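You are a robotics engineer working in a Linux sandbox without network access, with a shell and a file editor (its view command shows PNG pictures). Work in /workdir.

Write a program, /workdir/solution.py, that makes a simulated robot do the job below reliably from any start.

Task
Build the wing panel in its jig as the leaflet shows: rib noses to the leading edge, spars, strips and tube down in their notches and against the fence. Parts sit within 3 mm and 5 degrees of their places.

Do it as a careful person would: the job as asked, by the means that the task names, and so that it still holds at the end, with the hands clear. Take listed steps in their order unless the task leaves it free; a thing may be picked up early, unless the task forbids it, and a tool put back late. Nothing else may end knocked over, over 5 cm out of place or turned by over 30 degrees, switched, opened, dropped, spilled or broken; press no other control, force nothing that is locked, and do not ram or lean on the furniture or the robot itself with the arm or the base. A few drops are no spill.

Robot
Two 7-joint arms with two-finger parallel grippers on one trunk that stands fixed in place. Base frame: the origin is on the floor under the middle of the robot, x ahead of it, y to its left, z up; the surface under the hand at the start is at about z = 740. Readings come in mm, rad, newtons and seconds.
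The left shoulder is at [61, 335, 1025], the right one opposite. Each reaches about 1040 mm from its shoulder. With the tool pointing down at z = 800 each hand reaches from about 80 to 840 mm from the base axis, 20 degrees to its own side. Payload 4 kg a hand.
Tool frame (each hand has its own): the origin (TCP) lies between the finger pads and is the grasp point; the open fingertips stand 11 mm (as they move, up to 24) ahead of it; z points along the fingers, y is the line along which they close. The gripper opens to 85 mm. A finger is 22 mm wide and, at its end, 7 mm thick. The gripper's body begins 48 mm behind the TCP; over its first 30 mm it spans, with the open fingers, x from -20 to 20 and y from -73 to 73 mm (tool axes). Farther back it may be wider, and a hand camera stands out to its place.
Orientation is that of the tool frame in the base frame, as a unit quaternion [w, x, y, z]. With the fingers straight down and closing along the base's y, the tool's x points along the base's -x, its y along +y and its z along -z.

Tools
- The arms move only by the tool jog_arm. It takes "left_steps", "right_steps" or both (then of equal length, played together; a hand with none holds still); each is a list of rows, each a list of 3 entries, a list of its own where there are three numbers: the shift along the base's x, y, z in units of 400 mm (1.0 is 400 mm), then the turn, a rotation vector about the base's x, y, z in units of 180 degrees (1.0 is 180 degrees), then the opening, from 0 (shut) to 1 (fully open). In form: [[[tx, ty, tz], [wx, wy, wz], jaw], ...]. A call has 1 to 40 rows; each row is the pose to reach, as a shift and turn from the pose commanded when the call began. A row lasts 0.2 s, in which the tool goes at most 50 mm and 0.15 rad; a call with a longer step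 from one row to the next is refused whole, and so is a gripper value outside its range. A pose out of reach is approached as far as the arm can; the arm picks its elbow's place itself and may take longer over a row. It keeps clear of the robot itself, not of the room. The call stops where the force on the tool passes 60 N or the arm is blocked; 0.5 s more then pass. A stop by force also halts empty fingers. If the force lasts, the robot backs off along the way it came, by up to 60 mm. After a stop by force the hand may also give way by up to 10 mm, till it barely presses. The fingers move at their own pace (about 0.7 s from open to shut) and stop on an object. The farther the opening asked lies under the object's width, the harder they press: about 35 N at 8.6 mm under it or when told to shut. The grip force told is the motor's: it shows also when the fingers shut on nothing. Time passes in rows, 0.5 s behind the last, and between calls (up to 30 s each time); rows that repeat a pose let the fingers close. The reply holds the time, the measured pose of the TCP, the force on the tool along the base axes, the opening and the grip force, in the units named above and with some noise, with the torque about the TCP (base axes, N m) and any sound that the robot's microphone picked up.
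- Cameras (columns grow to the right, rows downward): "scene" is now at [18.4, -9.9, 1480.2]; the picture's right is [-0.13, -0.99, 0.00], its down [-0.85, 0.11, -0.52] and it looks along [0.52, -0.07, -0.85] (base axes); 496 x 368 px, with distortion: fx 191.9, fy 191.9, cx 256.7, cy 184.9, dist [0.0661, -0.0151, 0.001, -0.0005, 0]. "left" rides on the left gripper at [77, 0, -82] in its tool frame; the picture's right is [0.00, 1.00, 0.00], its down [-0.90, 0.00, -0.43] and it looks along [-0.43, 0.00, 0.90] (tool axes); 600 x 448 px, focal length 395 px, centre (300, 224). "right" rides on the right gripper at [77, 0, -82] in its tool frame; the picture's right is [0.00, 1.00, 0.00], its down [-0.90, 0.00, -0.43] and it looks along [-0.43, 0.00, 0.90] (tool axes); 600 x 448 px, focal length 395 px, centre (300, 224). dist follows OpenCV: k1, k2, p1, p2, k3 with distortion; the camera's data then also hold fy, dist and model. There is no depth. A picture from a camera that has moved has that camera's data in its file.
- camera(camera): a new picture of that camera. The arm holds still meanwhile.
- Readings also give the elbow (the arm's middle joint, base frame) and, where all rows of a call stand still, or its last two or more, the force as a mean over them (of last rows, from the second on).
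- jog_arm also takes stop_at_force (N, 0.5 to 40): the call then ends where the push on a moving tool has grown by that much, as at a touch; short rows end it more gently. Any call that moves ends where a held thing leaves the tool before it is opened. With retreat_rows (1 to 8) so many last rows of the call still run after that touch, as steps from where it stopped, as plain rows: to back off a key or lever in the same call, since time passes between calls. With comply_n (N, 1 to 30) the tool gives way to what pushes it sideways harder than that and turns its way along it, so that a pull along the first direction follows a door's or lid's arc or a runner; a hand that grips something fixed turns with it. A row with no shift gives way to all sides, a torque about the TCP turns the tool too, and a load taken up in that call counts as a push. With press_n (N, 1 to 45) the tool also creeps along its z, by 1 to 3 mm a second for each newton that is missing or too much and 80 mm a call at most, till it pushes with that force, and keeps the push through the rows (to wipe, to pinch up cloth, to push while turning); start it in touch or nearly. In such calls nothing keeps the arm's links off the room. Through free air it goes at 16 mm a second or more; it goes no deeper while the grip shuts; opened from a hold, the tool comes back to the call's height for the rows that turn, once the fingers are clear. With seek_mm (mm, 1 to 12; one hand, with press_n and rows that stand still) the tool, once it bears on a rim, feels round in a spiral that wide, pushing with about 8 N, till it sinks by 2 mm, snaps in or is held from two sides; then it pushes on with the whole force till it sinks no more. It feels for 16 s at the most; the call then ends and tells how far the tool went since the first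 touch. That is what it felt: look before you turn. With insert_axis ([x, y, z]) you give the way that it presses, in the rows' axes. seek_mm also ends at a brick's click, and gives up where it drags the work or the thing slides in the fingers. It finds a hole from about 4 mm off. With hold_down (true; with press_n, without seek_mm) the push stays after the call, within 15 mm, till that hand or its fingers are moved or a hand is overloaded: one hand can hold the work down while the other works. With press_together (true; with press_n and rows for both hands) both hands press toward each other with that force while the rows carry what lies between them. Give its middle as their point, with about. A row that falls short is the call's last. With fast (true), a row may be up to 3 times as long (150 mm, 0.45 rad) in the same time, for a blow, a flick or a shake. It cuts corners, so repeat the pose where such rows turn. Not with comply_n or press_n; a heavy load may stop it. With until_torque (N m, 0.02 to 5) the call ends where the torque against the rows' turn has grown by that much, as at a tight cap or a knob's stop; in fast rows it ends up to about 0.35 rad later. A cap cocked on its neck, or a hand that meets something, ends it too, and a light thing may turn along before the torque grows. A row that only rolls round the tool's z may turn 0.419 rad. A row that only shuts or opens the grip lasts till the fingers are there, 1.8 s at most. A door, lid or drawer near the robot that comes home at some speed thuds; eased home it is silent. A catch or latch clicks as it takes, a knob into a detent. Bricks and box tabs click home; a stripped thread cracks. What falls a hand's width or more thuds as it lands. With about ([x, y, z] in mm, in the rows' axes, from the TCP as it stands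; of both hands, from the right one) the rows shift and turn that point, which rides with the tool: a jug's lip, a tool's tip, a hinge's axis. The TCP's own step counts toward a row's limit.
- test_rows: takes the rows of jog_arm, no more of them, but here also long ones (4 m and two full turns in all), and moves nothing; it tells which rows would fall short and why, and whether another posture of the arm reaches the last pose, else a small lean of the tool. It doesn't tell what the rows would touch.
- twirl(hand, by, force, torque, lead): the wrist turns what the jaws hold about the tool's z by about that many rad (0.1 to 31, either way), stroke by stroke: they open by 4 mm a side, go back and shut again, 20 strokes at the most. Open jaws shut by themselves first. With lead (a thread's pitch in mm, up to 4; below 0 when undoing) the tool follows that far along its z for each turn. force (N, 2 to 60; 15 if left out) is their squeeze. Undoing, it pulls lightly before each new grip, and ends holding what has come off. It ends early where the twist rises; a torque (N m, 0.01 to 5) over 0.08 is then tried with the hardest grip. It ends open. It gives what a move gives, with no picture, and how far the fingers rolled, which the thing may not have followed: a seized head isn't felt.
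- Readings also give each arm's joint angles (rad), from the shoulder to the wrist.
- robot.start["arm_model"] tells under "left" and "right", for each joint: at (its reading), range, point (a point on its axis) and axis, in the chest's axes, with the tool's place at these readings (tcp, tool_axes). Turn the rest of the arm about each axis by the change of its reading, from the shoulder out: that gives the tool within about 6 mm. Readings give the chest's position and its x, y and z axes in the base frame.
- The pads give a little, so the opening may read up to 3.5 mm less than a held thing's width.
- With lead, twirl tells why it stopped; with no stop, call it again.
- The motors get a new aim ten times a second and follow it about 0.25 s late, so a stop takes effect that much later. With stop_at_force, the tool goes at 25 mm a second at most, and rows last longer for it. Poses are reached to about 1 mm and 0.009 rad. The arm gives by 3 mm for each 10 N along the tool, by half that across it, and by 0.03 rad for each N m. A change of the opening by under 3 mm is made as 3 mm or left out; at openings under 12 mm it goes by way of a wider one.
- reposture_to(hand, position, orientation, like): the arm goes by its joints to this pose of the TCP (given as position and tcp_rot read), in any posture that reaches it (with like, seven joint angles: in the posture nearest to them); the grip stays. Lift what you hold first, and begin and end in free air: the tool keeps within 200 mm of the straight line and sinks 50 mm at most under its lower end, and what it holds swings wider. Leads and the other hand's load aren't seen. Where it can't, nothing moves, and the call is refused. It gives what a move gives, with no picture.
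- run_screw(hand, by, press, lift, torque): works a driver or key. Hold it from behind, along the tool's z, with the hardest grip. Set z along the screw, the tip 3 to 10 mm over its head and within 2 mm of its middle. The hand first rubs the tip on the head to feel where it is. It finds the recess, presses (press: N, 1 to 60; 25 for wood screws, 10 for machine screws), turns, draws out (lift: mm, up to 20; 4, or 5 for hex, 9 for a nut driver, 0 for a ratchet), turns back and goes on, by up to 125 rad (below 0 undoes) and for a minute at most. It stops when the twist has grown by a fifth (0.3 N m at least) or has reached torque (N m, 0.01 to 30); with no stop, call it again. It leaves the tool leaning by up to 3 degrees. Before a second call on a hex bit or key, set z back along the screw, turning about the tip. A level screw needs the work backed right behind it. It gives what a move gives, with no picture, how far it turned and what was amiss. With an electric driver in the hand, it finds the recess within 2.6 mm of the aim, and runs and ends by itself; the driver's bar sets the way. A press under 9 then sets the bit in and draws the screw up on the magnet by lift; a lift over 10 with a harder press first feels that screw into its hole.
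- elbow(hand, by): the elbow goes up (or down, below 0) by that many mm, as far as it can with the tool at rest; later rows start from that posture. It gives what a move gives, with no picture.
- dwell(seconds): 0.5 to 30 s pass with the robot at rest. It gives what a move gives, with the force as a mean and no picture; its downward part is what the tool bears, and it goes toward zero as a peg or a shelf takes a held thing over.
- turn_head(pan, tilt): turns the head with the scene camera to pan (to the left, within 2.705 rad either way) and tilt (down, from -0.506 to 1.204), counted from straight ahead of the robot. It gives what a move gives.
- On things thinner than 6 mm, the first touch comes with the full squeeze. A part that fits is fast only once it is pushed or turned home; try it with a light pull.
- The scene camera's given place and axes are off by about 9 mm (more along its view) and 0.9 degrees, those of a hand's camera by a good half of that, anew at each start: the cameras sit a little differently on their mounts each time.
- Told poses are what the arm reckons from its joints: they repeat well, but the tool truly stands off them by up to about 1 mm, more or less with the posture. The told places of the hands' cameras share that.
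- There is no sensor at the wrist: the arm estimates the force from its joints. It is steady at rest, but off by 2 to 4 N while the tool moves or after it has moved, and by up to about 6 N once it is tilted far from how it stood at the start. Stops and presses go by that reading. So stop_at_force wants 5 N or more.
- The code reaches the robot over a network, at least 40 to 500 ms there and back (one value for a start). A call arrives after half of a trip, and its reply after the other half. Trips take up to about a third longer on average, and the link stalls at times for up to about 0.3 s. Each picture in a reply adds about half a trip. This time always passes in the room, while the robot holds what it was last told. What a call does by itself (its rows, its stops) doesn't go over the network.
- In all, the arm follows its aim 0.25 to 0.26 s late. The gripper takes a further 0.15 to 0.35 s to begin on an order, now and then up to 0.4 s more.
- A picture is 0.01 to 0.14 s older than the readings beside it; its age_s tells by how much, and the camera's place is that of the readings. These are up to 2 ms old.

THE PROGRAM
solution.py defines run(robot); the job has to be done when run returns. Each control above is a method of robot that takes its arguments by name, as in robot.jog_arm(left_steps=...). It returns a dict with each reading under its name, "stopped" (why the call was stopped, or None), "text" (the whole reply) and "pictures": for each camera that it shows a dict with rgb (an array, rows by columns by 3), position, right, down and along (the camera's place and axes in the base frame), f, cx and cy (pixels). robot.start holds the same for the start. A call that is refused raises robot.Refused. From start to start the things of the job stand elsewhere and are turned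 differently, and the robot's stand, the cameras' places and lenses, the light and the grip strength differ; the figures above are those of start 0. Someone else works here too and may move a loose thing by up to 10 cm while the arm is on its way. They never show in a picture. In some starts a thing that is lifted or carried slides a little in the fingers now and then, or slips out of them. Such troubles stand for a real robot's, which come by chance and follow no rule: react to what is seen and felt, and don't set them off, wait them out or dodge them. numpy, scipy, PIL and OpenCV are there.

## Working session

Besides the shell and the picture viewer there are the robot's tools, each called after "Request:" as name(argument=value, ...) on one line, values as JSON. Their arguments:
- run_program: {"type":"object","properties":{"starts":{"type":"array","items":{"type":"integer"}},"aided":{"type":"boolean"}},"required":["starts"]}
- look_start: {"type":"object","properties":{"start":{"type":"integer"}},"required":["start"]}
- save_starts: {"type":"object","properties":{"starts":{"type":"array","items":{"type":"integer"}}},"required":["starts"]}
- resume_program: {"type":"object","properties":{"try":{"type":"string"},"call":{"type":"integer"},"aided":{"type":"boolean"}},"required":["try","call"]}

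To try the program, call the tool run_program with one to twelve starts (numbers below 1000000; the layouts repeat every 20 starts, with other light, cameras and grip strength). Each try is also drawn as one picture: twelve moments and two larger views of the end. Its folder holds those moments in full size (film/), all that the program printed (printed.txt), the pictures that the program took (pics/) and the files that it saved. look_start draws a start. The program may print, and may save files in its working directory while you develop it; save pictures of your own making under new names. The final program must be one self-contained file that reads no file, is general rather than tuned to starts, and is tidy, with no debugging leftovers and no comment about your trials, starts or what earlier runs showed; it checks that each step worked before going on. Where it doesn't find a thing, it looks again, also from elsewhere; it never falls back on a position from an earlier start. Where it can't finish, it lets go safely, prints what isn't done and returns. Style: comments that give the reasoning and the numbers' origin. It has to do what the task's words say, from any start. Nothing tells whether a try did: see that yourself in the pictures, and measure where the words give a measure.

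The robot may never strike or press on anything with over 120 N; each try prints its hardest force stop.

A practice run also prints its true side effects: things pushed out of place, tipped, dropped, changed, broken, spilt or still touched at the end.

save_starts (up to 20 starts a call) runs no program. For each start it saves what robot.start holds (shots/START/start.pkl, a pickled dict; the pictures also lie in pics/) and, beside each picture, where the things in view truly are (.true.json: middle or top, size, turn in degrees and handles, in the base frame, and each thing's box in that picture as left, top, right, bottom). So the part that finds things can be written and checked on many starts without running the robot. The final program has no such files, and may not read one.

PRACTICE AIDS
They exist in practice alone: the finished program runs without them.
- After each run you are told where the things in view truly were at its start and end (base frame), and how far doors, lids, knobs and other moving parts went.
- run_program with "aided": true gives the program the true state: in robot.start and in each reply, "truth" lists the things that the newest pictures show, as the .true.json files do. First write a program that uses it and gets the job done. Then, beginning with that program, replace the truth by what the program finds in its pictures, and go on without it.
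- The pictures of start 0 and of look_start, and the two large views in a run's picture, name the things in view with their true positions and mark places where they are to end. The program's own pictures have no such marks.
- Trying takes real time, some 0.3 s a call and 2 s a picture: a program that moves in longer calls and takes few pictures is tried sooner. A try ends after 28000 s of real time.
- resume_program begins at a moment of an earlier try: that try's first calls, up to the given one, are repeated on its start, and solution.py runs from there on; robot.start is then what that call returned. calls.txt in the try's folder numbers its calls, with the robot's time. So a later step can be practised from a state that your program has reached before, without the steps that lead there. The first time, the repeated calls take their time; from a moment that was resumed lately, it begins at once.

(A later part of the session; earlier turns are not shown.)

```bash
cd /workdir; sed -n 420,610p src/g_build.py; cat src/e_arm.py
```

```text
    def fingers(self, arm):
        tool = self.local[arm.side].inv @ arm.pose
        return [(tool, block(*box)) for box in finger_boxes(arm.width)]

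    def side_view(self, arm, part, pose):
        """A picture of the part at that pose over the jig, from aslant on the arm's side."""
        # A hand that points far along its forearm cannot turn freely, so aim short of the part.
        short, offset, yaw = (((-70, -40), (-160, -110, 270), 0) if part.stick else
                              ((0, 100 * arm.sign), (-40, 100 * arm.sign, 230), 180))
        view = arm.look_at(pose((*short, 8)), np.array(offset, float), yaw, pose(part.solid.corners))
        # In such postures the camera points up to half a degree off. The printed lines tell how,
        # until the ribs and edges hide them; by then each kind of view has been taken.
        told = view.camera
        earlier = [(np.linalg.norm(told.gap(old) * np.repeat((1, 5), 3)), skew)
                   for old_arm, old, skew in self.skews if old_arm is arm]
        view.camera = told.nudged(min(earlier, key=lambda e: e[0], default=(0, np.zeros(6)))[1])
        if len(self.placed) < 10:
            covers = [(at, solid.box) for at, solid in self.obstacles() + [(pose, part.solid)]]
            jig, share = fit_jig(view, Pose(), covers, (7, 4, 2), (3.0, 0.5))
            if share > 0.7:
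                view.camera = jig.inv @ view.camera
                self.skews.append((arm, told, told.gap(view.camera)))
        return view

    def feel_fence(self, load):
        """Touches the fence with the stick's end, behind the ribs, to learn where that end is."""
        arm, part = load.arm, load.part

        def at(y, z):
            return self.local[arm.side] @ level(-90, part.place.p[1] + y, z) @ load.held.inv

        arm.move(Pose((at(-9, CARRY).p[0], *arm.aim.p[1:]), arm.aim.R), at(-9, CARRY), pace=30)
        arm.settle(at(-9, HOVER))
        arm.move(at(-9, 28), pace=5, stop=8)
        if not arm.go(at(9, 28), pace=0.6, stop=5):
            raise Trouble("its end did not meet the fence")
        error = -(part.place.inv @ self.local[arm.side].inv @ load.pose).p[1]
        load.held = load.held @ Pose((0, error, 0))
        arm.move(at(-3, 28), at(-3, HOVER), pace=12)
        # A finger has 7.5 mm to spare on either side between two ribs.
        if abs(error) > 6:
            raise Trouble("it is held too near a rib's station")

    def measure(self, load):
        """With the part hovering over its place, finds how it sits in the fingers and where the
        jig is. The hand's own camera looks along the part and cannot tell whether it has slid
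        down or tipped, so the other hand looks from the side."""
        arm, part = load.arm, load.part
        local = self.local[arm.side]
        # Farther forward, it would be seen against the bare table, which has its colour.
        hover = level(min(part.place.p[0], 27), part.place.p[1], HOVER)
        arm.settle(local @ hover @ load.held.inv, 0.15)
        side = self.side_view(self.other(arm), part, hover)
        own = arm.look()
        covers = [(at, solid.box) for at, solid in self.obstacles() + [(load.pose, part.solid)]]
        jig, share = fit_jig(own, local, covers)
        # The arm is not off by more than 1 mm and 0.3 degrees; then too few lines were in view.
        if share > 0.75 and np.all(np.abs(Pose().gap(jig)) < np.repeat((1.0, 0.3), 3)):
            under = hover.p * (1, 1, 0)
            x, y, z = jig(under)
            # Along a stick, the fence has been felt already.
            y = local(under)[1] if part.stick else y
            local = self.local[arm.side] = level(x, y, z, jig.yaw) @ Pose(-under)
        pose, clear = fit_solid([side], part.solid, local.inv @ load.pose,
                                part.doubt(along=0 if part.stick else 4, up=9, pitch=5), load.grip.point,
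                                self.obstacles() + self.fingers(arm))
        pose = local @ pose if clear[0] > 0.35 else load.pose
        doubt = part.doubt(along=0 if part.stick else 3, across=2.5, yaw=1)
        pose, clear = fit_solid([own], part.solid, pose, doubt, load.grip.point)
        load.held = arm.pose.inv @ pose
        if part.kind != "tip":
            load.steady(clear[0])

    def lower(self, load):
        """Lowers the part into its place. Returns how far above its goal it stopped."""
        arm, part = load.arm, load.part
        local = self.local[arm.side]
        x, y, seat = part.place.p

        def at(z, aside=0.0):
            # A stick passes the fence's top 1 mm off and closes up to it on the way down.
            back = (z - seat) / (44 - seat) if part.stick else 0.0
            return local @ level(x + aside, y - back, z) @ load.held.inv

        tips = load.held.inv([(-11, 0, FINGERTIP), (11, 0, FINGERTIP)])[:, 2].min()
        goal = max(seat, part.floor - tips)
        aside = detour = 0.0
        if part.kind in ("leading", "trailing"):
            # An edge that grazed a rib's end would tip the rib out. So it comes down outboard, onto
            # the horns of its saddles, and closes in from there.
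            aside, detour = 3.0 * np.sign(x), seat + 1
        elif part.rib and any(done.kind == "leading" for done in self.placed):
            # A rib that goes back in between the edges first passes the top of the taller one.
            aside, detour = -1.5, seat + 11.5
        arm.settle(at(44, aside), 0.25 if part.rib else 0.12)
        if aside:
            touched = arm.go(at(detour, aside), pace=2.5, stop=6)
            height = (local.inv @ load.pose).p[2]
            if height > seat + 13:
                return height - goal
            arm.move(at(height + (1.5 if touched else 0), 0.2))
        # Go on till it is felt to sit, even if that is deeper than the pictures said.
        arm.go(at(max(seat - 10, part.floor - tips)), pace=2.5, stop=8)
        return (local.inv @ load.pose).p[2] - goal

    def insert(self, load):
        for _ in range(3):
            if load.part.stick:
                self.feel_fence(load)
            else:
                load.arm.move(level(*load.part.place.p[:2], load.part.carry) @ load.held.inv, pace=30)
            self.measure(load)
            # A part that misses its slots stands on their rims, 7 mm or more too high.
            if self.lower(load) < 4:
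                return load.release()
            load.raise_to(load.part.carry)
        raise Trouble("it does not go into its place")

    def seated(self, part):
        """Whether a look from the side shows the part down in its place."""
        arm = self.arms["right"]
        self.park(self.other(arm))
        view = self.side_view(arm, part, part.place)
        # Edges of the jig run near by, so a pose farther off has to show clearly better.
        close, wide = (fit_solid([view], part.solid, part.place, part.doubt(3, up=up, pitch=pitch),
                                 others=self.obstacles()) for up, pitch in ((2.5, 0.5), (9, 3)))
        pose, clear = wide if wide[1][0] > close[1][0] + 0.1 else close
        # A rib shows by its notches. This view sets sticks up to 2 mm short of the fence.
        return (clear[int(part.rib)] > 0.4 and abs(pose.p[2] - part.place.p[2]) < 2.3
                and part.distance(pose, part.place) < 3.5)

    # -- The whole job --------------------------------------------------------------------------

    def install(self, part, near=None):
        self.tried, self.failed = [], []
        for attempt in range(ATTEMPTS):
            try:
                near = self.find(part, near)
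                # The first look may have been a poor one, or it may have fallen into its place.
                # A hunt is up to 1.5 mm off, so one that stays near the limit gets the benefit.
                if part.distance(near, part.place) < 2.3 + 0.25 * attempt:
                    return
                self.failed.append(near)
                load = self.pick(part, near)
                self.failed.pop()
                load.raise_to(part.carry)
                while not load.ready:
                    load = self.hand_over(load)
                self.insert(load)
                if self.seated(part):
                    return
                near = part.place
            except (Trouble, self.robot.Refused) as trouble:
                print(f"{part.name}: {trouble}")
                near = self.let_go() or near
        raise Trouble(f"the {part.name} could not be put in")

    def check_ribs(self):
        """The ribs weigh next to nothing, so the edges may have unseated one. It can be put back as
        long as nothing lies on it."""
        for rib in [part for part in self.placed if part.rib]:
            self.placed.remove(rib)
            if not self.seated(rib):
                self.install(rib, rib.place)
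            self.placed.append(rib)

    def build(self):
        self.prepare()
        for part in self.parts:
            self.install(part)
            self.placed.append(part)
            if part.kind == "trailing":
                self.check_ribs()


def run(robot):
    builder = Builder(robot)
    try:
        builder.build()
    except (Trouble, robot.Refused) as trouble:
        missing = [part.name for part in builder.parts if part not in builder.placed]
        print(f"Stopped: {trouble}. Not done: {', '.join(missing)}.")
    for arm in builder.arms.values():
        with suppress(Trouble):
            builder.park(arm)


# ---------------------------------------------------------------------------------------------
# The arms.
# ---------------------------------------------------------------------------------------------
CAMERA = Pose((77, 0, -82), turn("y", -25.5) @ turn("z", 90))     # in the tool's frame
# The first six joints (degrees) with the hand ahead of its shoulder and the elbow out.
POSTURE = [-50, 45, -65, 90, 40, 80]
SWIVEL = 55.0       # how far the elbow is usually turned outward from straight up


class Arm:
    """One arm with its gripper and camera. It takes and gives poses in the jig's frame; each arm
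    has its own idea of where that is, which cancels most of its errors."""

    def __init__(self, robot, side):
        self.robot, self.side = robot, side
        self.sign = 1 if side == "left" else -1
        self.reply = robot.start
        self.jig = Pose()
        self.commanded = self.pose      # in the base frame; a call's rows count from it
        self.jaw = 85.0
        self.mount, self.gains = np.zeros(6), np.full(3, 1 / 230)
        self.load = None
        # Where the camera has seen held parts (offset, skew), and how far each sighting counts.
        self.sightings, self.weights = [(0.0, 0.0)], [0.02]
        model = robot.start["arm_model"][side]
        chest = Pose(robot.start["chest position"], np.array(robot.start["chest axes"]).T)
        self.points, self.axes = chest(model["point"]), np.array(model["axis"]) @ chest.R.T
        self.zero, self.range = np.array(model["at"]), np.array(model["range"])
        self.tool = self.pose
        self.shoulder = self.points[1]

    @property
    def pose(self):
        w, x, y, z = self.reply[self.side + "_tcp_rot"]
        return self.jig.inv @ Pose(self.reply[self.side + "_position"],
                                   Rotation.from_quat((x, y, z, w)).as_matrix())

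    @property
    def aim(self):
        return self.jig.inv @ self.commanded

    @property
    def home(self):
        """The waiting place: high in front of its own shoulder, out of the other arm's way."""
        return self.jig.inv @ Pose((430, 450 * self.sign, 1010), hand_axes(180))

    @property
    def width(self):
        return self.reply[self.side + "_width"]

    def twist(self, pose):
        """About where the last joint stands (degrees), and the heading at which it is at zero:
        when the camera looks back at the shoulder, but for the 35 degrees that the elbow
        stands out to the side."""
        wrist = pose((0, 0, -WRIST)) - self.jig.inv(self.shoulder)
        middle = np.degrees(np.arctan2(wrist[1], wrist[0])) + 180 - 35 * self.sign
        return wrap(hand_angles(pose.R)[0] - middle), middle

    def angles(self, pose):
        """Yaw, lean and roll, the yaw unwound so that no turn passes the last joint's stop."""
        return np.r_[sum(self.twist(pose)), hand_angles(pose.R)[1:]]

    def reaches(self, pose):
        """The wrist is neither too far, nor folded up, nor at the trunk, the last joint is off
        its stops, and the hand keeps away from where the other one waits."""
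        tcp, wrist = self.jig(pose([(0, 0, 0), (0, 0, -WRIST)]))
        return (290 < np.linalg.norm(wrist - self.shoulder) < REACH and np.hypot(*wrist[:2]) > 240
                and abs(self.twist(pose)[0]) < 150
                and min(tcp[1] * self.sign, wrist[1] * self.sign) > -290)

    def links(self, joints):
        """For these joint angles, in the base frame: the tool's pose, and each joint's point and
        axis."""
        turns = Rotation.from_rotvec(self.axes * (joints - self.zero)[:, None]).as_matrix()
        moved, points, axes = Pose(), [], []
        for point, axis, R in zip(self.points, self.axes, turns):
            points.append(moved(point))
            axes.append(moved.R @ axis)
            moved = moved @ Pose(point - R @ point, R)
        return moved @ self.tool, np.array(points), np.array(axes)

    def posture(self, pose, swivel=SWIVEL):
        """Joint angles for the pose with the elbow out, or None if they would lie near a stop or
        the hand would point along the forearm, where it cannot turn freely."""
        goal = self.jig @ pose
        reach = goal((0, 0, -WRIST)) - self.shoulder
        left = np.cross((0, 0, 1), reach)
        # Normal of the plane through shoulder, elbow and wrist.
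        normal = Rotation.from_rotvec(-self.sign * swivel * reach / np.linalg.norm(reach),
                                      degrees=True).apply(left / np.linalg.norm(left))
        joints = np.radians(POSTURE + [-self.sign * self.twist(pose)[0]])
        for _ in range(40):
            tool, points, axes = self.links(joints)
            # An angle counts like the arc that it makes at 300 mm.
            miss = np.r_[goal.p - tool.p, 300 * Rotation.from_matrix(goal.R @ tool.R.T).as_rotvec(),
                         normal @ (self.shoulder - points[3])]
            if np.abs(miss).max() < 0.5:
                joints = np.radians(wrap(np.degrees(joints)))
                room = np.minimum(joints - self.range[:, 0], self.range[:, 1] - joints).min()
                return joints if room > 0.15 and joints[5] > 0.3 else None
            rates = np.c_[np.cross(axes, tool.p - points), 300 * axes,
                          np.cross(axes, points[3] - points) @ normal * (np.arange(7) < 3)]
            step = np.linalg.solve(rates @ rates.T + 100 * np.eye(7), rates @ miss)
            joints = joints + step * min(1.0, 0.4 / np.abs(step).max())
        return None

    def works_at(self, pose):
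        """Whether the arm moves freely at the pose and above it."""
        return all(self.reaches(at) and any(self.posture(at, swivel) is not None
                                            for swivel in (SWIVEL, 30, 80))
                   for at in (pose, pose.shifted((0, 0, 55))))

    def line(self, start, goal, pace):
        """The rows' poses from start to goal. A row may turn 0.15 rad (8.6 degrees) at the most;
        a large turn goes the way round that the last joint allows."""
        gap, a, b = start.gap(goal), self.angles(start), self.angles(goal)
        small = np.linalg.norm(gap[3:]) < 20
        turning = np.linalg.norm(gap[3:]) if small else np.abs(b - a).sum()
        count = int(np.ceil(max(1, np.linalg.norm(gap[:3]) / pace, turning / 8)))
        return [start.nudged(gap * t) if small else
                Pose(start.p + (goal.p - start.p) * t, hand_axes(*(a + (b - a) * t)))
                for t in np.arange(1, count + 1) / count]

    def mind_load(self):
        if self.load and self.width < self.load.grip.width / 2:
            self.commanded = self.jig @ self.pose
            raise Trouble("it slipped out of the fingers")

    def go(self, *waypoints, jaw=None, pace=45.0, rest=0, stop=None):
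        """Straight lines through the waypoints at pace mm a row, then rest rows standing still.
        With stop (N) it halts at a touch. Returns why the robot stopped early, or None."""
        self.jaw = self.jaw if jaw is None else jaw
        path, last = [], self.aim
        for goal in waypoints:
            path += [self.jig @ pose for pose in self.line(last, goal, pace)]
            last = goal
        path += [path[-1]] * rest
        extra = {} if stop is None else {"stop_at_force": stop}
        for first in range(0, len(path), 40):
            start, chunk = self.commanded, path[first:first + 40]
            rows = [[((pose.p - start.p) / 400).tolist(),
                     (Rotation.from_matrix(pose.R @ start.R.T).as_rotvec() / np.pi).tolist(),
                     self.jaw / 85.0] for pose in chunk]
            self.reply = self.robot.jog_arm(**{self.side + "_steps": rows}, **extra)
            self.commanded, reached = chunk[-1], self.jig @ self.pose
            self.mind_load()
            miss = reached.gap(self.commanded)
            if self.reply["stopped"] and stop is not None and len(waypoints) == 1:
                # After a touch the commanded pose stays on the line, as far as the tool got.
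                way = (path[-1].p - start.p) / max(np.linalg.norm(path[-1].p - start.p), 1e-6)
                self.commanded = Pose(start.p + way * ((reached.p - start.p) @ way), start.R)
            elif self.reply["stopped"] or max(np.linalg.norm(miss[:3]) / 8,
                                              np.linalg.norm(miss[3:]) / 2) > 1:
                self.commanded = reached
            else:
                continue
            return self.reply["stopped"] or "it fell short"
        return None

    def move(self, *waypoints, **how):
        """As go, through free air, where nothing should stop the arm."""
        stopped = self.go(*waypoints, **how)
        if stopped:
            raise Trouble(f"the {self.side} arm did not get there: {stopped}")

    def fly(self, goal, exact=True, **how):
        """To the goal by a way that stays above everything on the table."""
        if self.aim.p[2] < FLYING - 1:
            self.move(self.aim.shifted((0, 0, FLYING - self.aim.p[2])), pace=30)
        stopped = self.go(goal.shifted((0, 0, max(0.0, FLYING - goal.p[2]))), goal, **how)
        if stopped and (exact or self.reply["stopped"]):
            raise Trouble(f"the {self.side} arm did not get there: {stopped}")

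    def grip(self, opening):
        """Sets the fingers; a row that does nothing else lasts till they are there."""
        self.go(self.aim, jaw=opening, rest=2)

    def settle(self, goal, yaw_within=0.3, tries=6):
        """The arm leaves out steps under about 1 mm and 0.5 degrees, so it lands a little off, and
        differently each time that it comes from farther away. Come again till it is close."""
        self.move(goal, rest=1)
        for _ in range(tries):
            off = self.pose.p - goal.p
            spin = Rotation.from_matrix(self.pose.R @ goal.R.T).as_rotvec(degrees=True)
            if np.abs(off).max() < 0.65 and abs(spin[2]) < yaw_within and np.abs(spin).max() < 0.45:
                break
            # Half of the miss is taken for a lasting offset of the commanded pose.
            drift = Rotation.from_rotvec(spin / 2, degrees=True).as_matrix()
            self.commanded = self.jig @ Pose(self.aim.p + off / 2, drift @ self.aim.R)
            self.move(Pose(goal.p + (0, 0, 4), turn("z", 1.3) @ goal.R), goal)

    def reposture(self, goal, swivel=SWIVEL):
        """Goes to the goal by the joints, if the robot can. Returns whether it set out."""
        joints, pose = self.posture(goal, swivel), self.jig @ goal
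        if joints is None:
            return False
        x, y, z, w = Rotation.from_matrix(pose.R).as_quat()
        try:
            self.reply = self.robot.reposture_to(hand=self.side, position=pose.p.tolist(),
                                                 orientation=[w, x, y, z], like=joints.tolist())
        except self.robot.Refused:
            return False
        there = not self.reply["stopped"] and np.linalg.norm(self.pose.p - goal.p) < 8
        self.commanded = pose if there else self.jig @ self.pose
        self.mind_load()
        return True

    def swing(self, goal, swivel=SWIVEL):
        """To a pose high above the table by the joints. Along straight lines the elbow drifts to
        where it likes; this way the posture is always a good one."""
        # On the way the tool may sink 50 mm.
        if self.aim.p[2] < FLYING + 29:
            self.go(self.aim.shifted((0, 0, FLYING + 30 - self.aim.p[2])), pace=30)
        # A turn that is too wide for one swing can mostly be made by way of the waiting place.
        if not (self.reposture(goal, swivel)
                or self.reposture(self.home) and self.reposture(goal, swivel)):
            self.fly(goal, exact=False)

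    def look(self):
        picture = self.robot.camera(camera=self.side)["pictures"][self.side]
        self.gains = white_balance(picture["rgb"], self.gains)
        return View(picture, self.jig, self.pose, self.width, self.mount, self.gains)

    def look_at(self, target, offset, yaw=180.0, show=None):
        """A picture of the target from about target + offset, the hand's heading about yaw, with
        the points show in it if that can be. Out of reach, the hand turns about the line of
        sight and draws toward its waiting place."""
        distance = np.linalg.norm(offset)
        homeward = (self.home.p - target - offset) * (1, 1, 0)
        homeward *= distance / max(np.linalg.norm(homeward), 1.0)
        options = []
        for step in np.arange(0, 1, 0.08):
            way = -(offset + step * homeward)
            way /= np.linalg.norm(way)
            for spin in range(-90, 91, 15):
                x, y, z = turn("z", -yaw - spin) @ way
                # The middle of what the fingers leave free lies 14 degrees off the tool's axis.
                roll = np.arcsin(np.clip(y / 0.97, -1, 1))
                lean = np.arctan2(x, -z) - np.arctan2(0.243, 0.97 * np.cos(roll))
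                axes = hand_axes(yaw + spin, np.degrees(lean), np.degrees(roll))
                pose = Pose(target - distance * way - axes @ CAMERA.p, axes)
                pose = pose.shifted(way * max(0.0, FLYING + 25 - pose.p[2]) / way[2])
                if axes[2, 2] < -0.7 and self.reaches(pose):
                    q = (pose @ CAMERA).inv([target] if show is None else show)
                    # The free part of the picture, in focal lengths from its middle.
                    outside = (np.abs(q[:, :2] / q[:, 2:] - (0, -0.17)) - (0.73, 0.37)).max()
                    options.append((step + abs(spin) / 150 + 4 * max(outside, 0), pose))
        for _, pose in sorted(options, key=lambda option: option[0]):
            if self.posture(pose) is not None:
                self.swing(pose)
                # Pictures are a little older than the readings, so come to rest first.
                self.go(self.aim, jaw=85.0, rest=2)
                return self.look()
        raise Trouble(f"the {self.side} hand cannot get a view of that place")
```

```bash
cd /workdir; cat src/a_head.py; cat dev.py drop2.py mkd2.sh; python ev.py '024*'
```

```text
"""Builds the wing panel in its jig, in the order of the leaflet."""
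from contextlib import suppress
from itertools import chain

import cv2
import numpy as np
from scipy.ndimage import gaussian_filter1d, map_coordinates, maximum_filter
from scipy.optimize import least_squares
from scipy.spatial import cKDTree
from scipy.spatial.transform import Rotation

# ---------------------------------------------------------------------------------------------
# The kit (mm). All sizes were measured from close pictures of the jig and the parts.
# Jig frame: origin on the printed plan under the middle of the fifth rib, X toward the leading
# edge, Y toward the fence, Z up.
# ---------------------------------------------------------------------------------------------
BOARD = 12.3                    # plan above the table
BOARD_BOX = (-122.0, -208.0), (110.0, 184.0)
BED = 9.7                       # floor of the comb slots, the saddles and the tip's pads
FENCE_Y, FENCE_TOP = 166.5, 39.7
BAY = 40.0                      # from rib to rib
STATIONS = 160.0 - BAY * np.arange(9)
COMBS = (-55.0, 47.0)
# The printed lines: one under each rib, and six along the span.
PLAN_RIBS = STATIONS + [0.07, 0.13, 0.10, 0.12, 0.10, -0.14, -0.20, -0.26, 0.07]
PLAN_SPANS = (86.8, 75.05, 31.05, 22.8, -75.3, -100.3)
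# Boxes (low corner, high corner) round all that stands on the plan.
JIG_BOXES = ([((x - 5, -166, -1), (x + 5, 167, 18.7)) for x in COMBS]
             + [((-102, FENCE_Y, -1), (92, 176.5, FENCE_TOP))]
             + [((a, y - 7, -1), (b, y + 7, 15.8))
                for y in (-100, 100) for a, b in ((18.5, 35.5), (71, 92), (-105, -71))]
             + [((x - 11, -192.5, -1), (x + 11, -170.5, BED)) for x in (-48, 42)])

# ---------------------------------------------------------------------------------------------
# The robot.
# ---------------------------------------------------------------------------------------------
TABLE_GUESS = 740.0             # from the task; the true height comes from the jig
FINGERTIP = 24.0                # ahead of the TCP with the fingers nearly shut
WRIST = 309.5                   # wrist centre behind the TCP, from the arm model
FLYING = 100.0                  # TCP above the plan: the fingertips clear the fence by 35
REACH = 718.0                   # the wrist reaches 735 from the shoulder; keep the elbow bent


class Trouble(Exception):
    """A step that did not work out."""


def turn(axis, degrees):
    return Rotation.from_euler(axis, degrees, degrees=True).as_matrix()


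def wrap(degrees):
    return (degrees + 180.0) % 360.0 - 180.0


class Pose:
    """A frame: origin p and axes R (as columns). a @ b chains frames; a(points) maps points."""

    def __init__(self, p=(0, 0, 0), R=None):
        self.p = np.array(p, float)
        self.R = np.eye(3) if R is None else R

    def __matmul__(self, other):
        return Pose(self(other.p), self.R @ other.R)

    def __call__(self, points):
        return np.asarray(points, float) @ self.R.T + self.p

    @property
    def inv(self):
        return Pose(-self.p @ self.R, self.R.T)

    @property
    def yaw(self):
        return float(np.degrees(np.arctan2(self.R[1, 0], self.R[0, 0])))

    def shifted(self, by):
        return Pose(self.p + by, self.R)

    def nudged(self, d):
        """Moved by d[:3] mm and turned by the rotation vector d[3:] (degrees), in its own axes."""
        return self @ Pose(d[:3], Rotation.from_rotvec(d[3:6], degrees=True).as_matrix())

    def gap(self, other):
        """The nudge that leads from this frame to the other."""
        rel = self.inv @ other
        return np.r_[rel.p, Rotation.from_matrix(rel.R).as_rotvec(degrees=True)]


def level(x, y, z, yaw=0.0):
    return Pose((x, y, z), turn("z", yaw))


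def hand_axes(yaw, lean=0.0, roll=0.0):
    """Tool axes with the fingers down. The camera looks along the heading yaw; a positive lean
    swings the fingertips that way, and roll tilts the line along which they close."""
    return turn("z", yaw) @ turn("y", -lean) @ turn("x", roll) @ np.diag([-1.0, 1.0, -1.0])


def hand_angles(R):
    yaw, pitch, roll = Rotation.from_matrix(R @ np.diag([-1.0, 1.0, -1.0])).as_euler(
        "ZYX", degrees=True)
    return np.array([yaw, -pitch, roll])



# ---- development logging (not part of the final program) ----
import pickle, traceback, time
np.set_printoptions(precision=2,suppress=True,linewidth=200)
_f=open('log.txt','w'); _D={'views':[],'fits':[],'calls':[]}; _S={'part':None,'step':'','t':0,'truth':None,'b':None,'all':{},'rel':None}
def log(*a): _f.write(' '.join(map(str,a))+'\n'); _f.flush()
_print=print
def print(*a): _print(*a); log('PRINT',*a)
_KIND={'plywood rib':'ply','balsa rib':'balsa','trailing edge':'trailing','leading edge':'leading','carbon strip':'strip','spruce spar':'spar','brass joiner tube':'tube','wing tip':'tip'}
def _call(r,k,kw): return getattr(r,k)(**kw)
class _Robot:
    def __init__(s,r): s._r=r; s.start=r.start; s.Refused=r.Refused; s.n=0
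    def __getattr__(s,k):
        def call(**kw):
            try: rep=_call(s._r,k,kw); s.n+=1
            except s.Refused as e: log('   REFUSED',s.n,_S['step'],k,str(e)[:130]); raise
            _S['t']=rep.get('time',_S['t']); T=rep.get('truth'); T=T['things'] if isinstance(T,dict) else T
            if T is not None: _S['truth']=T
            if k=='camera': _S['pic']=rep['pictures'][kw['camera']]
            _D['calls'].append(dict(n=s.n,call=k,part=_S['part'],step=_S['step'],truth=T,kw=kw,rep={q:v for q,v in rep.items() if q not in('pictures','truth','text')}))
            if rep.get('stopped'): log('    STOP',s.n,_S['step'],str(rep['stopped']).split('): ')[-1][:40])
            for line in rep.get('text','').split('\n'):
                if 'sound' in line.lower() or 'thud' in line.lower(): log('    SOUND',s.n,line[:100])
            return rep
        return call
def _near(arm,kind,P):
    if not _S['truth']: return ''
    S=SOLIDS[kind]; W=arm.jig@P; c=W((S.box[0]+S.box[1])/2)
    t=min([t for t in _S['truth'] if _KIND.get(t['name'])==kind],key=lambda t:np.linalg.norm(t['centre']-c),default=None)
    return '' if t is None else f"T{np.round((t['centre']-c)@W.R,1)} y{wrap(t['yaw']+90-W.yaw):.0f} t{t['tilt']}"
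_look=Arm.look
def look(arm):
    _S['arm']=arm; v=_look(arm); p=dict(_S['pic']); p['rgb']=cv2.imencode('.png',np.asarray(p['rgb']))[1]; v.n=len(_D['views']); v.arm=arm
    j7=np.degrees(arm.reply[arm.side+'_joint angles'][6]); miss=np.abs(arm.pose.gap(arm.aim)).max()
    if abs(j7)>160 or miss>2: log('   j7',round(j7),round(arm.twist(arm.pose)[0]),hand_angles(arm.pose.R),miss)
    _D['views'].append(dict(n=arm.robot.n,part=_S['part'],step=_S['step'],side=arm.side,pic=p,jig=(arm.jig.p,arm.jig.R),tool=(arm.pose.p,arm.pose.R),width=arm.width,mount=arm.mount,gains=arm.gains,truth=_S['truth'],q=arm.reply[arm.side+'_joint angles'],elbow=arm.reply[arm.side+'_elbow'],twist=arm.twist(arm.pose)[0]))
    return v
Arm.look=look
_fit=fit_solid
def fit_solid(views,solid,pose,doubt,pivot=(0,0,0),others=(),**kw):
    out=_fit(views,solid,pose,doubt,pivot,others,**kw); P,sh=out[:2]; kind=[k for k in SOLIDS if SOLIDS[k] is solid][0]
    _D['fits'].append(dict(part=_S['part'],step=_S['step'],views=[v.n for v in views],cams=[(v.camera.p,v.camera.R) for v in views],kind=kind,start=(pose.p,pose.R),doubt=doubt,pivot=pivot,pose=(P.p,P.R),share=sh,others=[(a.p,a.R,s.outline,s.half,s.frame.p,s.frame.R) for a,s in others]))
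    if _S['step'] not in('examine','find','install'): log('   fit',_S['step'],[v.n for v in views],(pose@Pose(pivot)).gap(P@Pose(pivot)),sh,_near(views[-1].arm,kind,P))
    return out
_fj=fit_jig
def fit_jig(view,jig,covers=(),*a,**kw):
    J,s=_fj(view,jig,covers,*a,**kw)
    if covers: log('   jig',view.n,Pose().gap(J),round(s,2))
    return J,s
_cal=calibrate
def calibrate(views):
    m,j,e=_cal(views); log('cal',m,j.p,round(j.yaw,2),round(e,2)); return m,j,e
_spot=spot
def spot(view,kind,*a,**kw):
    F=_spot(view,kind,*a,**kw); log('   spot',view.n,kind,[(round(s,2),*np.round([*P.p[:2],P.yaw]).astype(int).tolist()) for s,P in F]); return F
def _show(P): return np.round([*P.p,*Rotation.from_matrix(P.R).as_euler('ZYX',degrees=True)]).astype(int).tolist()
_fs=find_strays
def find_strays(clues,solid,known):
    t=time.process_time(); F=_fs(clues,solid,known); views=[c.view for c in clues]; kind=[k for k in SOLIDS if SOLIDS[k] is solid][0]
    _D.setdefault('hunts',[]).append(dict(views=[v.n for v in views],kind=kind,known=known,found=[(s,P.p,P.R) for s,P in F],part=_S['part']))
    log('   strays',views[0].n,round(time.process_time()-t),[(round(s,2),_show(P),_near(views[0].arm,kind,P)) for s,P in F[:2]]); return F
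_rs=refine_stray
def refine_stray(clues,solid,pose):
    s,P=_rs(clues,solid,pose); views=[c.view for c in clues]; kind=[k for k in SOLIDS if SOLIDS[k] is solid][0]
    _D.setdefault('refines',[]).append(dict(views=[v.n for v in views],kind=kind,start=(pose.p,pose.R),found=(s,P.p,P.R),part=_S['part']))
    log('   refine',views[0].n,round(s,2),_show(P),_near(views[0].arm,kind,P)); return s,P
_ins=Builder.inspect
def inspect(b,*a):
    for c,P in _ins(b,*a):
        log('   inspect',round(c,2),_show(P),_near(a[0],a[1].kind,P)); yield c,P
Builder.inspect=inspect
def _wrap(name):
    f=getattr(Builder,name)
    def g(b,*a,**kw):
        old=_S['step']; _S['step']=name; k=len(_D['fits']); nv=len(_D['views'])
        if name=='install': _S['part']=a[0].name; log(f"{_S['t']:.0f}s call {b.robot.n}",a[0].name)
        if name=='check_ribs': _S['part']='check'; log(f"{_S['t']:.0f}s call {b.robot.n}",'check')
        if name=='feel_fence': h=a[0].held
        try: r=f(b,*a,**kw)
        except Trouble as e: log('   TROUBLE',b.robot.n,name,e); raise
        finally: _S['step']=old
        if name=='examine': log('   examine',len(_D['views'])-1,round(r[1],2),[round(float(f['share'].sum()),2) for f in _D['fits'][k:]],a[2].gap(r[0]),_near(a[0],a[1].kind,r[0]))
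        if name=='choose_grip': log('   grip',r[0].side,'side',r[2].side,hand_angles((r[1]@r[2].tool).R).round(),r[2].point.round())
        if name=='find' and (a[1] is not None or len(_D['views'])-nv>2): log('   FIND',b.robot.n,_show(r),_near(_S['arm'],a[0].kind,r))
        if name=='plan_hand_over': log('   PLAN',b.robot.n,r[0].point.round(),hand_angles((r[1]@a[0].held.inv).R).round(),hand_angles((r[1]@r[0].tool).R).round(),r[2])
        if name=='clasp': log('' if r else 'BLOCKED','   clasp',b.robot.n,a[0].width,(a[2]@a[3].tool).gap(a[0].pose)[:3].round(1),a[0].reply[a[0].side+'_contact_force'])
        if name=='seated' and not r: log('   UNSEATED',a[0].name)
        if name=='feel_fence': log('   fence',h.gap(a[0].held)[1].round(2))
        if name=='lower':
            arm,part=a[0].arm,a[0].part; P=b.local[arm.side].inv@a[0].pose
            log('   lower',b.robot.n,round(r,2),part.place.gap(P),arm.reply[arm.side+'_contact_force'],arm.width,_near(arm,part.kind,a[0].pose))
        return r
    setattr(Builder,name,g)
for _n in [n for n in vars(Builder) if n[0]!='_' and n not in('other','park','obstacles','fingers','side_view','build','look_across','free','fits_place','meeting','hunt','locate','inspect')]: _wrap(_n)
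_run=run
def run(robot):
    try: _run(_Robot(robot))
    except Exception: log('CRASH',[l.strip()[-40:] for l in traceback.format_exc().split('\n') if 'File' in l and ', in g' not in l][-4:],traceback.format_exc().split('\n')[-2]); _print(traceback.format_exc()[-80:])
    finally:
        log('end',_S['t']); pickle.dump(_D,open('data.pkl','wb'))

# ---- development: open the fingers on the way for a few parts, to practise the recovery ----
_rng=np.random.default_rng(int(time.time()*1000)%100000)
_names=[p.name for p in leaflet()]
_DROP={n:int(_rng.choice((1,1,2))) for n in [_rng.choice(_names[1:4]),_rng.choice(_names[4:10])]}
_DROP.update({n:int(_rng.choice((2,2,3))) for n in _rng.choice([_names[0]]+_names[10:],NDROP,replace=False)}); _seen={}
def _call(r,k,kw):
    part=_S['part']; arm=_S.get('arm')
    if k=='jog_arm' and part in _DROP and _S['step'] in('install','insert','feel_fence'):
        key=[q for q in kw if q.endswith('_steps')][0]; arm=_S['b'].arms[key[:-6]]
        if arm.load:
            _seen[part]=_seen.get(part,0)+1
            if _seen[part]==_DROP[part]:
                rows=kw[key]; n=len(rows) if _DROP[part]==1 else int(_rng.integers(1,len(rows)+1)); rows=[list(x) for x in rows[:n]]; r.jog_arm(**{key:rows}); rows=[[[0,0,0],[0,0,0],0.0]]
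                R=arm.jig.R@Rotation.from_rotvec(np.array(kw[key][n-1][1])*np.pi).as_matrix()@arm.aim.R; ax=R[:,0]*_rng.choice((-1,1)); op=0.5
                if _DROP[part]==1:
                    sh=np.cross((0,0,1),ax)*_rng.uniform(-4,9)/400+ax*_rng.uniform(-6,6)/400; op=0.25
                    rows=[[(sh*j/3).tolist(),(ax*j*7/180).tolist(),0.0] for j in range(1,4)]; log('  TILT',21)
                elif _rng.random()<0.6:
                    rows=[[[0,0,0.004*j],(ax*j*7/180).tolist(),0.0] for j in range(1,int(_rng.integers(2,6)))]; log('  TILT',len(rows)*7)
                r.jog_arm(**{key:rows+[[*rows[-1][:2],op]]}); r.jog_arm(**{key:[[[0,0,0.05],[0,0,0],op]]}); rep=r.jog_arm(**{key:[[[0,0,0],[0,0,0],0.0]]*2}); log('  DROP',_seen[part],n,len(kw[key]))
                return dict(rep,stopped='dropped for practice')
    return getattr(r,k)(**kw)
_install=Builder.install
def install(b,*a):
    _S['b']=b; _install(b,*a)
Builder.install=install
_check=Builder.check_ribs
def check_ribs(b):
    if _rng.random()<0.6:
        rib=b.parts[int(_rng.integers(2,10))]; b.placed.remove(rib); _S['part']='upset'
        try:
            load=b.pick(rib,rib.place); load.raise_to(26); load.arm.move(load.arm.aim.shifted((_rng.choice((-3,3)),_rng.uniform(-2,2),0))); load.release(); log('PRINT upset:',rib.name)
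        except Trouble: b.let_go()
        b.placed.append(rib)
    _check(b)
Builder.check_ribs=check_ribs
ATTEMPTS=5
#!/bin/bash
(cat dev.py; echo "NDROP=$1"; cat drop2.py) > devdrop.py; ./mk.sh devdrop.py; python -c "import solution"
024_start61 end 1229.9 worst 0.0 BAD lower spar[119.  -0.   7.]y0t0 rib 1[119.   0.   6.]y0t0 rib 2[118.   1.   6.]y0t0 rib 3[118.  41.   6.]y0t0 rib 4[   0. -274.    0.]y-2t0 rib 5[   0. -234.    0.]y-2t0 rib 6[   0. -194.    0.]y-2t0 rib 7[   0. -154.    0.]y-2t0 rib 8[   0. -114.    0.]y-2t0 rib 9[  0. -74.   0.]y-2t0 leading edge[-26. 380.  -3.]y85t0 trailing edge[147. 422.  -4.]y85t0 joiner tube[-68.  27. -28.]y43t0 top spar[119.  -0. -13.]y0t0 front strip[ -6. 291. -21.]y85t0 rear strip[ 87. 291. -17.]y85t0
    PRINT rib 3: it slipped out of the fingers
    PRINT rib 3: the fingers shut to 6.0 mm, not 3.0
    PRINT rib 3: the fingers shut to 6.0 mm, not 3.0
    PRINT rib 3: the fingers shut to 6.0 mm, not 3.0
    PRINT rib 3: the fingers shut to 6.0 mm, not 3.0
    PRINT Stopped: the rib 3 could not be put in. Not done: rib 3, rib 4, rib 5, rib 6, rib 7, rib 8, rib 9, leading edge, trailing edge, joiner tube, win
024_start70 end 1687.0 worst 0.0 BAD lower spar[76.  0. 10.]y-1t2 rib 1[80.  1.  6.]y-0t0 rib 2[80.  1.  6.]y-0t0 rib 3[80. 41.  6.]y-0t0 rib 4[   0. -300.    0.]y-1t0 rib 5[   0. -260.    0.]y-1t0 rib 6[   0. -220.    0.]y-1t0 rib 7[   0. -180.    0.]y-1t0 rib 8[   0. -140.    0.]y-1t0 rib 9[   0. -100.    0.]y-1t0 leading edge[-69. 364.  -3.]y87t0 trailing edge[103. 406.  -4.]y87t0 joiner tube[-97. -30. -28.]y-44t0 top spar[ 76.   0. -10.]y-1t2 front strip[-46. 274. -21.]y87t0 rear strip[ 47. 274. -17.]y87t0
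    PRINT lower spar: it slipped out of the fingers
    PRINT rib 1: it slipped out of the fingers
    PRINT rib 1: the fingers shut to 0.0 mm, not 15.1
    PRINT rib 3: the fingers meet something on the way to it
    PRINT rib 3: the fingers meet something on the way to it
    PRINT rib 3: the fingers meet something on the way to it
024_start71 end 1532.1 worst 0.0 BAD lower spar[37.  0.  7.]y-0t0 rib 1[37.  1.  6.]y-0t0 rib 2[38.  1.  6.]y-0t0 rib 3[38. 41.  6.]y-0t0 rib 4[   0. -323.    0.]y24t0 rib 5[   0. -283.    0.]y24t0 rib 6[   0. -243.    0.]y24t0 rib 7[   0. -203.    0.]y24t0 rib 8[   0. -163.    0.]y24t0 rib 9[   0. -123.    0.]y24t0 leading edge[-75. 367.  -3.]y90t0 trailing edge[ 95. 409.  -4.]y90t0 joiner tube[-121. -196.  -28.]y27t0 top spar[ 37.   0. -13.]y-0t0 front strip[-49. 277. -21.]y90t0 rear strip[ 44. 277. -17.]y90t0
    PRINT rib 2: it slipped out of the fingers
    PRINT rib 2: the fingers meet something on the way to it
    PRINT rib 3: it slipped out of the fingers
    PRINT rib 3: the fingers shut to 0.0 mm, not 15.1
    PRINT rib 3: the fingers meet something on the way to it
    PRINT rib 3: the fingers meet something on the way to it
024_start72 end 2468.5 worst 1.0 OKTraceback (most recent call last):
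  File "/workdir/ev.py", line 39, in <module>
    e=events(r)
  File "/workdir/ev.py", line 26, in events
    p=PARTS[c['part']]; s=p.stock.side
      ~~~~~^^^^^^^^^^^
KeyError: 'check'
```

```bash
cd /workdir; cat ev.py lg2.py tl.py t65.py; cat src/c_solid.py | head -120
```

```text
from tl import *
import sys,re
def final(r):
    J=Pose(*[v for v in r.views if v['side']=='left'][-1]['jig']); T=[c['truth'] for c in r.calls if c['truth']]
    if not T: return 'no truth'
    T=max(T[-25:][::-1],key=len); bad=[]; worst=0
    E={}
    for p in leaflet():
        c=p.place((p.solid.box[0]+p.solid.box[1])/2); C=[t for t in T if KIND.get(t['name'])==p.kind]
        if not C:
            if p.kind!='tip': bad.append(p.name+'?')
            continue
        t=min(C,key=lambda t:np.linalg.norm(J.inv(t['centre'])-c)); E[p.name]=(J.inv(t['centre'])-c,t,p)
    off=np.median([e[0] for e in E.values()],0)
    for n,(d,t,p) in E.items():
        d=d-off; y=wrap(t['yaw']+90-J.yaw); y=y if p.keyed else (y+90)%180-90
        if p.kind=='tip': continue
        if np.linalg.norm(d)>2.4 or abs(y)>2 or t['tilt']>2: bad.append(f"{n}{np.round(d,0)}y{y:.0f}t{t['tilt']}")
        else: worst=max(worst,np.linalg.norm(d))
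    return f"worst {worst:.1f} "+('OK' if not bad else 'BAD '+' '.join(bad))
def events(r):
    out=[]; last={}
    for c in r.calls:
        rep=c['rep']
        if not c['truth'] or c['call']!='jog_arm' or not c['part']: continue
        p=PARTS[c['part']]; s=p.stock.side
        if c['step'] not in('pick','feel_fence','measure','insert','lower') or rep[s+'_gripper_force']<5: last.pop(s,None); continue
        w,x,y,z=rep[s+'_tcp_rot']; H=Pose(rep[s+'_position'],Rotation.from_quat((x,y,z,w)).as_matrix())
        C=[t for t in c['truth'] if KIND.get(t['name'])==p.kind]
        if not C: continue
        t=min(C,key=lambda t:np.linalg.norm(H((0,0,20))-t['centre'])); rel=H.inv(t['centre'])
        if s in last and np.linalg.norm(rel-last[s])>2.2: out.append(f"{c['n']}:{c['part']}/{c['step']}{np.round(rel-last[s]).astype(int)}t{t['tilt']}w{rep[s+'_width']}")
        last[s]=rel
    return out
if __name__=='__main__':
  for r in runs(sys.argv[1]):
    L=open(f'runs/{r.name}/log.txt').read().split('\n')
    print(r.name,L[-2],final(r))
    e=events(r)
    if e: print('   slides',' '.join(e[:12]))
    for l in [l for l in L if re.match('PRINT|CRASH|.*SOUND|.* j7',l)][:int(sys.argv[2]) if len(sys.argv)>2 else 6]: print('   ',l[:150])
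import sys,glob,re
# only the steps that were not plain
for f in sorted(glob.glob(f'/workdir/runs/{sys.argv[1]}/log.txt')):
    blocks=re.split(r'\n(?=\d+s call )',open(f).read()); print('==',f.split('/')[-2])
    for b in blocks:
        if re.search('PRINT|UNSEATED|BLOCKED|CRASH',b) or b.count('   lower ')>1:
            L=[re.sub(r'\s+',' ',l).replace('[ ','[').strip() for l in b.split('\n') if not re.match(r'\s*(fit|jig|spot|examine|fence|STOP|TROUBLE|cal|refine|strays|j7|REFUSED|grip|TILT|PRINT.*slipped)',l)]
            L=[re.sub(r'^(lower \d+ \S+) \[.*?\] \[.*?\] \S+',r'\1',re.sub(r'^clasp (\d+ \S+).*',r'clasp \1',re.sub(r'^(PLAN \d+).*',r'\1',re.sub(r'^PRINT [^:]*:','!',l)))) for l in L if l]
            print(' | '.join(L)[:int(sys.argv[2]) if len(sys.argv)>2 else 600])
import pickle,time,glob
exec(''.join(open(f).read() for f in sorted(glob.glob('/workdir/src/[a-y]_*.py'))))
np.set_printoptions(precision=2,suppress=True,linewidth=170)
from dv import up,grid
def show(im): return np.clip(im[:,:,::-1],0,255).astype(np.uint8).copy()
KIND={'plywood rib':'ply','balsa rib':'balsa','trailing edge':'trailing','leading edge':'leading','carbon strip':'strip','spruce spar':'spar','brass joiner tube':'tube','wing tip':'tip'}
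PARTS={p.name:p for p in leaflet()}
def things(T): return T['things'] if isinstance(T,dict) else T
def tpose(t): return level(*t['centre'][:2],t['foot_top_z'][0],t['yaw']+90)
def draw(v,solid,pose,z=1,im=None,col=(0,0,255),others=()):
    im=up(show(v.rgb),z) if im is None else im
    p,t=solid.edges(v,pose,others)
    for q in v.pixels(pose(p)): cv2.circle(im,tuple(np.rint(((q+0.5)*z-0.5)*16).astype(int).tolist()),10,col,-1,cv2.LINE_AA,4)
    return im
class Run:
    def __init__(s,name):
        s.name=name; d=pickle.load(open(f'/workdir/runs/{name}/data.pkl','rb')); s.views=d['views']; s.fits=d['fits']; s.calls=d.get('calls'); s.c={}
    def v(s,n):
        if n not in s.c:
            r=s.views[n]; p=dict(r['pic']); p['rgb']=cv2.imdecode(p['rgb'],1)
            if len(s.c)>30: s.c.clear()
            s.c[n]=View(p,Pose(*r['jig']),Pose(*r['tool']),r['width'],r['mount'],r['gains'])
        return s.c[n]
    def truth(s,n,kind):
        r=s.views[n]; return [Pose(*r['jig']).inv@tpose(t) for t in r['truth'] or [] if KIND.get(t['name'])==kind]
    def sheet(s,ns,c=2,f='v/a.png',z=1):
        cv2.imwrite(f,up(grid([cv2.putText(show(s.v(n).rgb),f"{n} {s.views[n]['part']} {s.views[n]['step']}",(5,20),0,0.6,(0,0,255),2) for n in ns],c),z))
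def others(f): return [(Pose(p,R),Solid(o,h,Pose(fp,fR),50)) for p,R,o,h,fp,fR in f['others']]
def runs(pat): return [Run(f.split('/')[-2]) for f in sorted(glob.glob(f'/workdir/runs/{pat}/data.pkl'))]
from tl import *
import sys
for name in sys.argv[1:]:
    r=Run(name); print(name); V={v['n']:k for k,v in enumerate(r.views)}; C=r.calls; F={f['views'][0]:f for f in r.fits if f['step']=='last_look'}
    for i,c in enumerate(C):
        if c['call']=='camera' and c['step']=='last_look':
            k=V[c['n']]; f=F[k]; P=Pose(*f['pose']); v=r.views[k]; J=Pose(*v['jig']); s=v['side']
            if f['kind'] not in('ply','balsa') or P.R[2,2]>0.97 or P.p[2]>60: continue
            seq=[]
            for d in C[i+1:i+12]:
                if d['step']!='clasp': break
                seq.append(d)
            low=min(seq,key=lambda d:d['rep'][s+'_position'][2]) if seq else None
            if not low: continue
            w,x,y,z=low['rep'][s+'_tcp_rot']; T=J.inv@Pose(low['rep'][s+'_position'],Rotation.from_quat((x,y,z,w)).as_matrix())
            tip=T((0,0,24)); q=P.inv(tip); t=min([t for t in low['truth'] if KIND.get(t['name'])==f['kind']],key=lambda t:np.linalg.norm(t['centre']-J(P.p)))
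            print(' ',c['n'],s[0],'rib',P.p.round(),'up',P.R[2].round(2),'spot',q.round(1),'tip z',round(tip[2],1),'open',v['width'],'->',seq[-1]['rep'][s+'_width'],'F',low['rep'][s+'_contact_force'],'stop' if any(d['rep']['stopped'] for d in seq) else '',t['foot_top_z'],t['tilt'])


# ---------------------------------------------------------------------------------------------
# The parts' shapes, and how to fit them to a picture.
# ---------------------------------------------------------------------------------------------
class Solid:
    """An outline (x, z) drawn out along y to either side; frame sets it into the part's axes."""

    def __init__(self, outline, half, frame=Pose(), step=2.0):
        a = np.array(outline, float)
        if (a[:, 0] * np.roll(a[:, 1], -1) - a[:, 1] * np.roll(a[:, 0], -1)).sum() < 0:
            a = a[::-1]
        self.outline, self.half, self.frame = a, half, frame
        corner = np.insert(a, 1, 0.0, axis=1)
        run = np.roll(corner, -1, 0) - corner
        length = np.linalg.norm(run, axis=1)
        run /= length[:, None]
        normal = np.c_[run[:, 2], run[:, 1], -run[:, 0]]
        y = np.array([0.0, 1.0, 0.0])

        def spread(span):
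            count = max(1, int(span / step))
            return (np.arange(count) + 0.5) / count * span

        # Each row: a point on an edge, the edge's direction and the two faces that meet there.
        rows = []
        for i in range(len(a)):
            if length[i] > 2.5:
                rows += [(corner[i] + t * run[i] + side * half * y, run[i], normal[i], side * y)
                         for side in (-1, 1) for t in spread(length[i])]
            if normal[i] @ normal[i - 1] < 0.9:
                rows += [(corner[i] + (t - half) * y, y, normal[i], normal[i - 1])
                         for t in spread(2 * half)]
        rows = np.array(rows)
        self.points = frame(rows[:, 0])
        self.tangents, self.faces = rows[:, 1] @ frame.R.T, rows[:, 2:] @ frame.R.T
        self.corners = frame(np.r_[corner - half * y, corner + half * y])
        self.box = self.corners.min(0), self.corners.max(0)
        self.long = int(np.argmax(self.box[1] - self.box[0]))       # the axis it is longest along
        # At its middle, with x along it.
        self.spine = Pose(np.mean(self.box, 0), turn("z", 90 if self.long else 180))

    def meets(self, a, b):
        """Whether two poses lie so near that they can only be sightings of one and the same."""
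        return np.linalg.norm(a(self.spine.p) - b(self.spine.p)) < 17

    def hides(self, eye, points):
        """Which points (in the part's axes) lie behind this solid, seen from the eye."""
        eye, points = self.frame.inv(eye), self.frame.inv(points)
        ray = eye - points
        ray[np.abs(ray) < 1e-9] = 1e-9
        # Cut each ray to the slab between the end faces, then meet it with the outline.
        ends = (np.array([-self.half, self.half]) - points[:, 1:2]) / ray[:, 1:2]
        enter, leave = np.maximum(ends.min(1), 0)[:, None], ends.max(1)[:, None]
        start, ray = points[:, None, ::2], ray[:, None, ::2]
        side = np.roll(self.outline, -1, 0) - self.outline

        def cross(a, b):
            return a[..., 0] * b[..., 1] - a[..., 1] * b[..., 0]

        slant = cross(ray, side)
        slant[np.abs(slant) < 1e-12] = 1e-12
        t, s = cross(self.outline - start, side) / slant, cross(self.outline - start, ray) / slant
        meets = (s >= 0) & (s < 1) & (t > enter)
        return (enter < leave)[:, 0] & ((meets & (t < leave)).any(1) | (meets.sum(1) % 2 == 1))

    def edges(self, view, pose, others=()):
        """Points on the edges that the view shows, with their directions, in the part's axes."""
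        eye = pose.inv(view.camera.p)
        sight = eye - self.points
        sight /= np.linalg.norm(sight, axis=1, keepdims=True)
        seen = (self.faces @ sight[..., None] > 0).any((1, 2))
        seen &= ~self.hides(eye, self.points + 0.05 * self.faces.sum(1))
        seen &= view.sees(pose(self.points), 1.5)
        for at, solid in others:
            seen[seen] = ~solid.hides(at.inv(view.camera.p), at.inv(pose(self.points[seen])))
        return self.points[seen], self.tangents[seen]


def rib_outline(notches):
    """The airfoil, with chamfered notches (middle, width, floor) in its top and one for the
    lower spar in its flat bottom."""
    xs = np.array([-75, -55, -33, -20, -7, 5, 12, 22, 33, 42, 50, 60, 68, 75.0])
    zs = np.array([9.5, 14.8, 20.3, 23.5, 25.5, 27, 27.5, 27.5, 27, 26, 24.7, 22, 18.5, 14.5])
    top = [(x, z) for x, z in zip(xs, zs) if all(abs(x - m) > w / 2 + 1.5 for m, w, _ in notches)]
    for middle, width, floor in notches:
        for side in (-1, 1):
            x = middle + side * width / 2
            top += [(x + side, np.interp(x + side, xs, zs)),
                    (x + side * 1e-3, np.interp(x, xs, zs) - 1), (x, floor)]
    bottom = [(75, 0), (32.3, 0), (31.3, 1), (31.3, 8.2), (22.7, 8.2), (22.7, 1), (21.7, 0), (-75, 0)]
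    return sorted(top) + bottom


def stick(outline, length=330.0):
    return Solid(outline, length / 2, step=3.0)


def block(low, high):
    (x0, y0, z0), (x1, y1, z1) = low, high
    return Solid([(x0, z0), (x1, z0), (x1, z1), (x0, z1)], abs(y1 - y0) / 2,
                 Pose((0, (y0 + y1) / 2, 0)), step=50.0)


def square(side):
    return [(-side / 2, 0), (side / 2, 0), (side / 2, side), (-side / 2, side)]


NOTCHES = [(27.0, 8.6, 19.7), (55.0, 6.6, 17.3), (-38.0, 6.6, 13.3)]
SOLIDS = {
    "balsa": Solid(rib_outline(NOTCHES), 1.5),
    "ply": Solid(rib_outline(NOTCHES + [(-1.0, 8.7, 13.0)]), 1.5),
    "spar": stick(square(8)),
    "strip": stick(square(6)),
    "tube": stick(square(8), 100.0),
    "leading": stick([(-6, 0), (2, 0), (6, 4), (6, 10), (2, 14), (-6, 14)]),
    "trailing": stick([(-12.5, 0), (12.5, 0), (12.5, 9), (-12.5, 3)]),
    "tip": Solid([(87.7, 0), (76.2, 21), (42, 31.4), (-14, 32.4), (-69, 25.5), (-97.5, 12.4), (-100.5, 0)],
                 6.0, Pose((0, 15, 6), turn("x", 90))),
}
```

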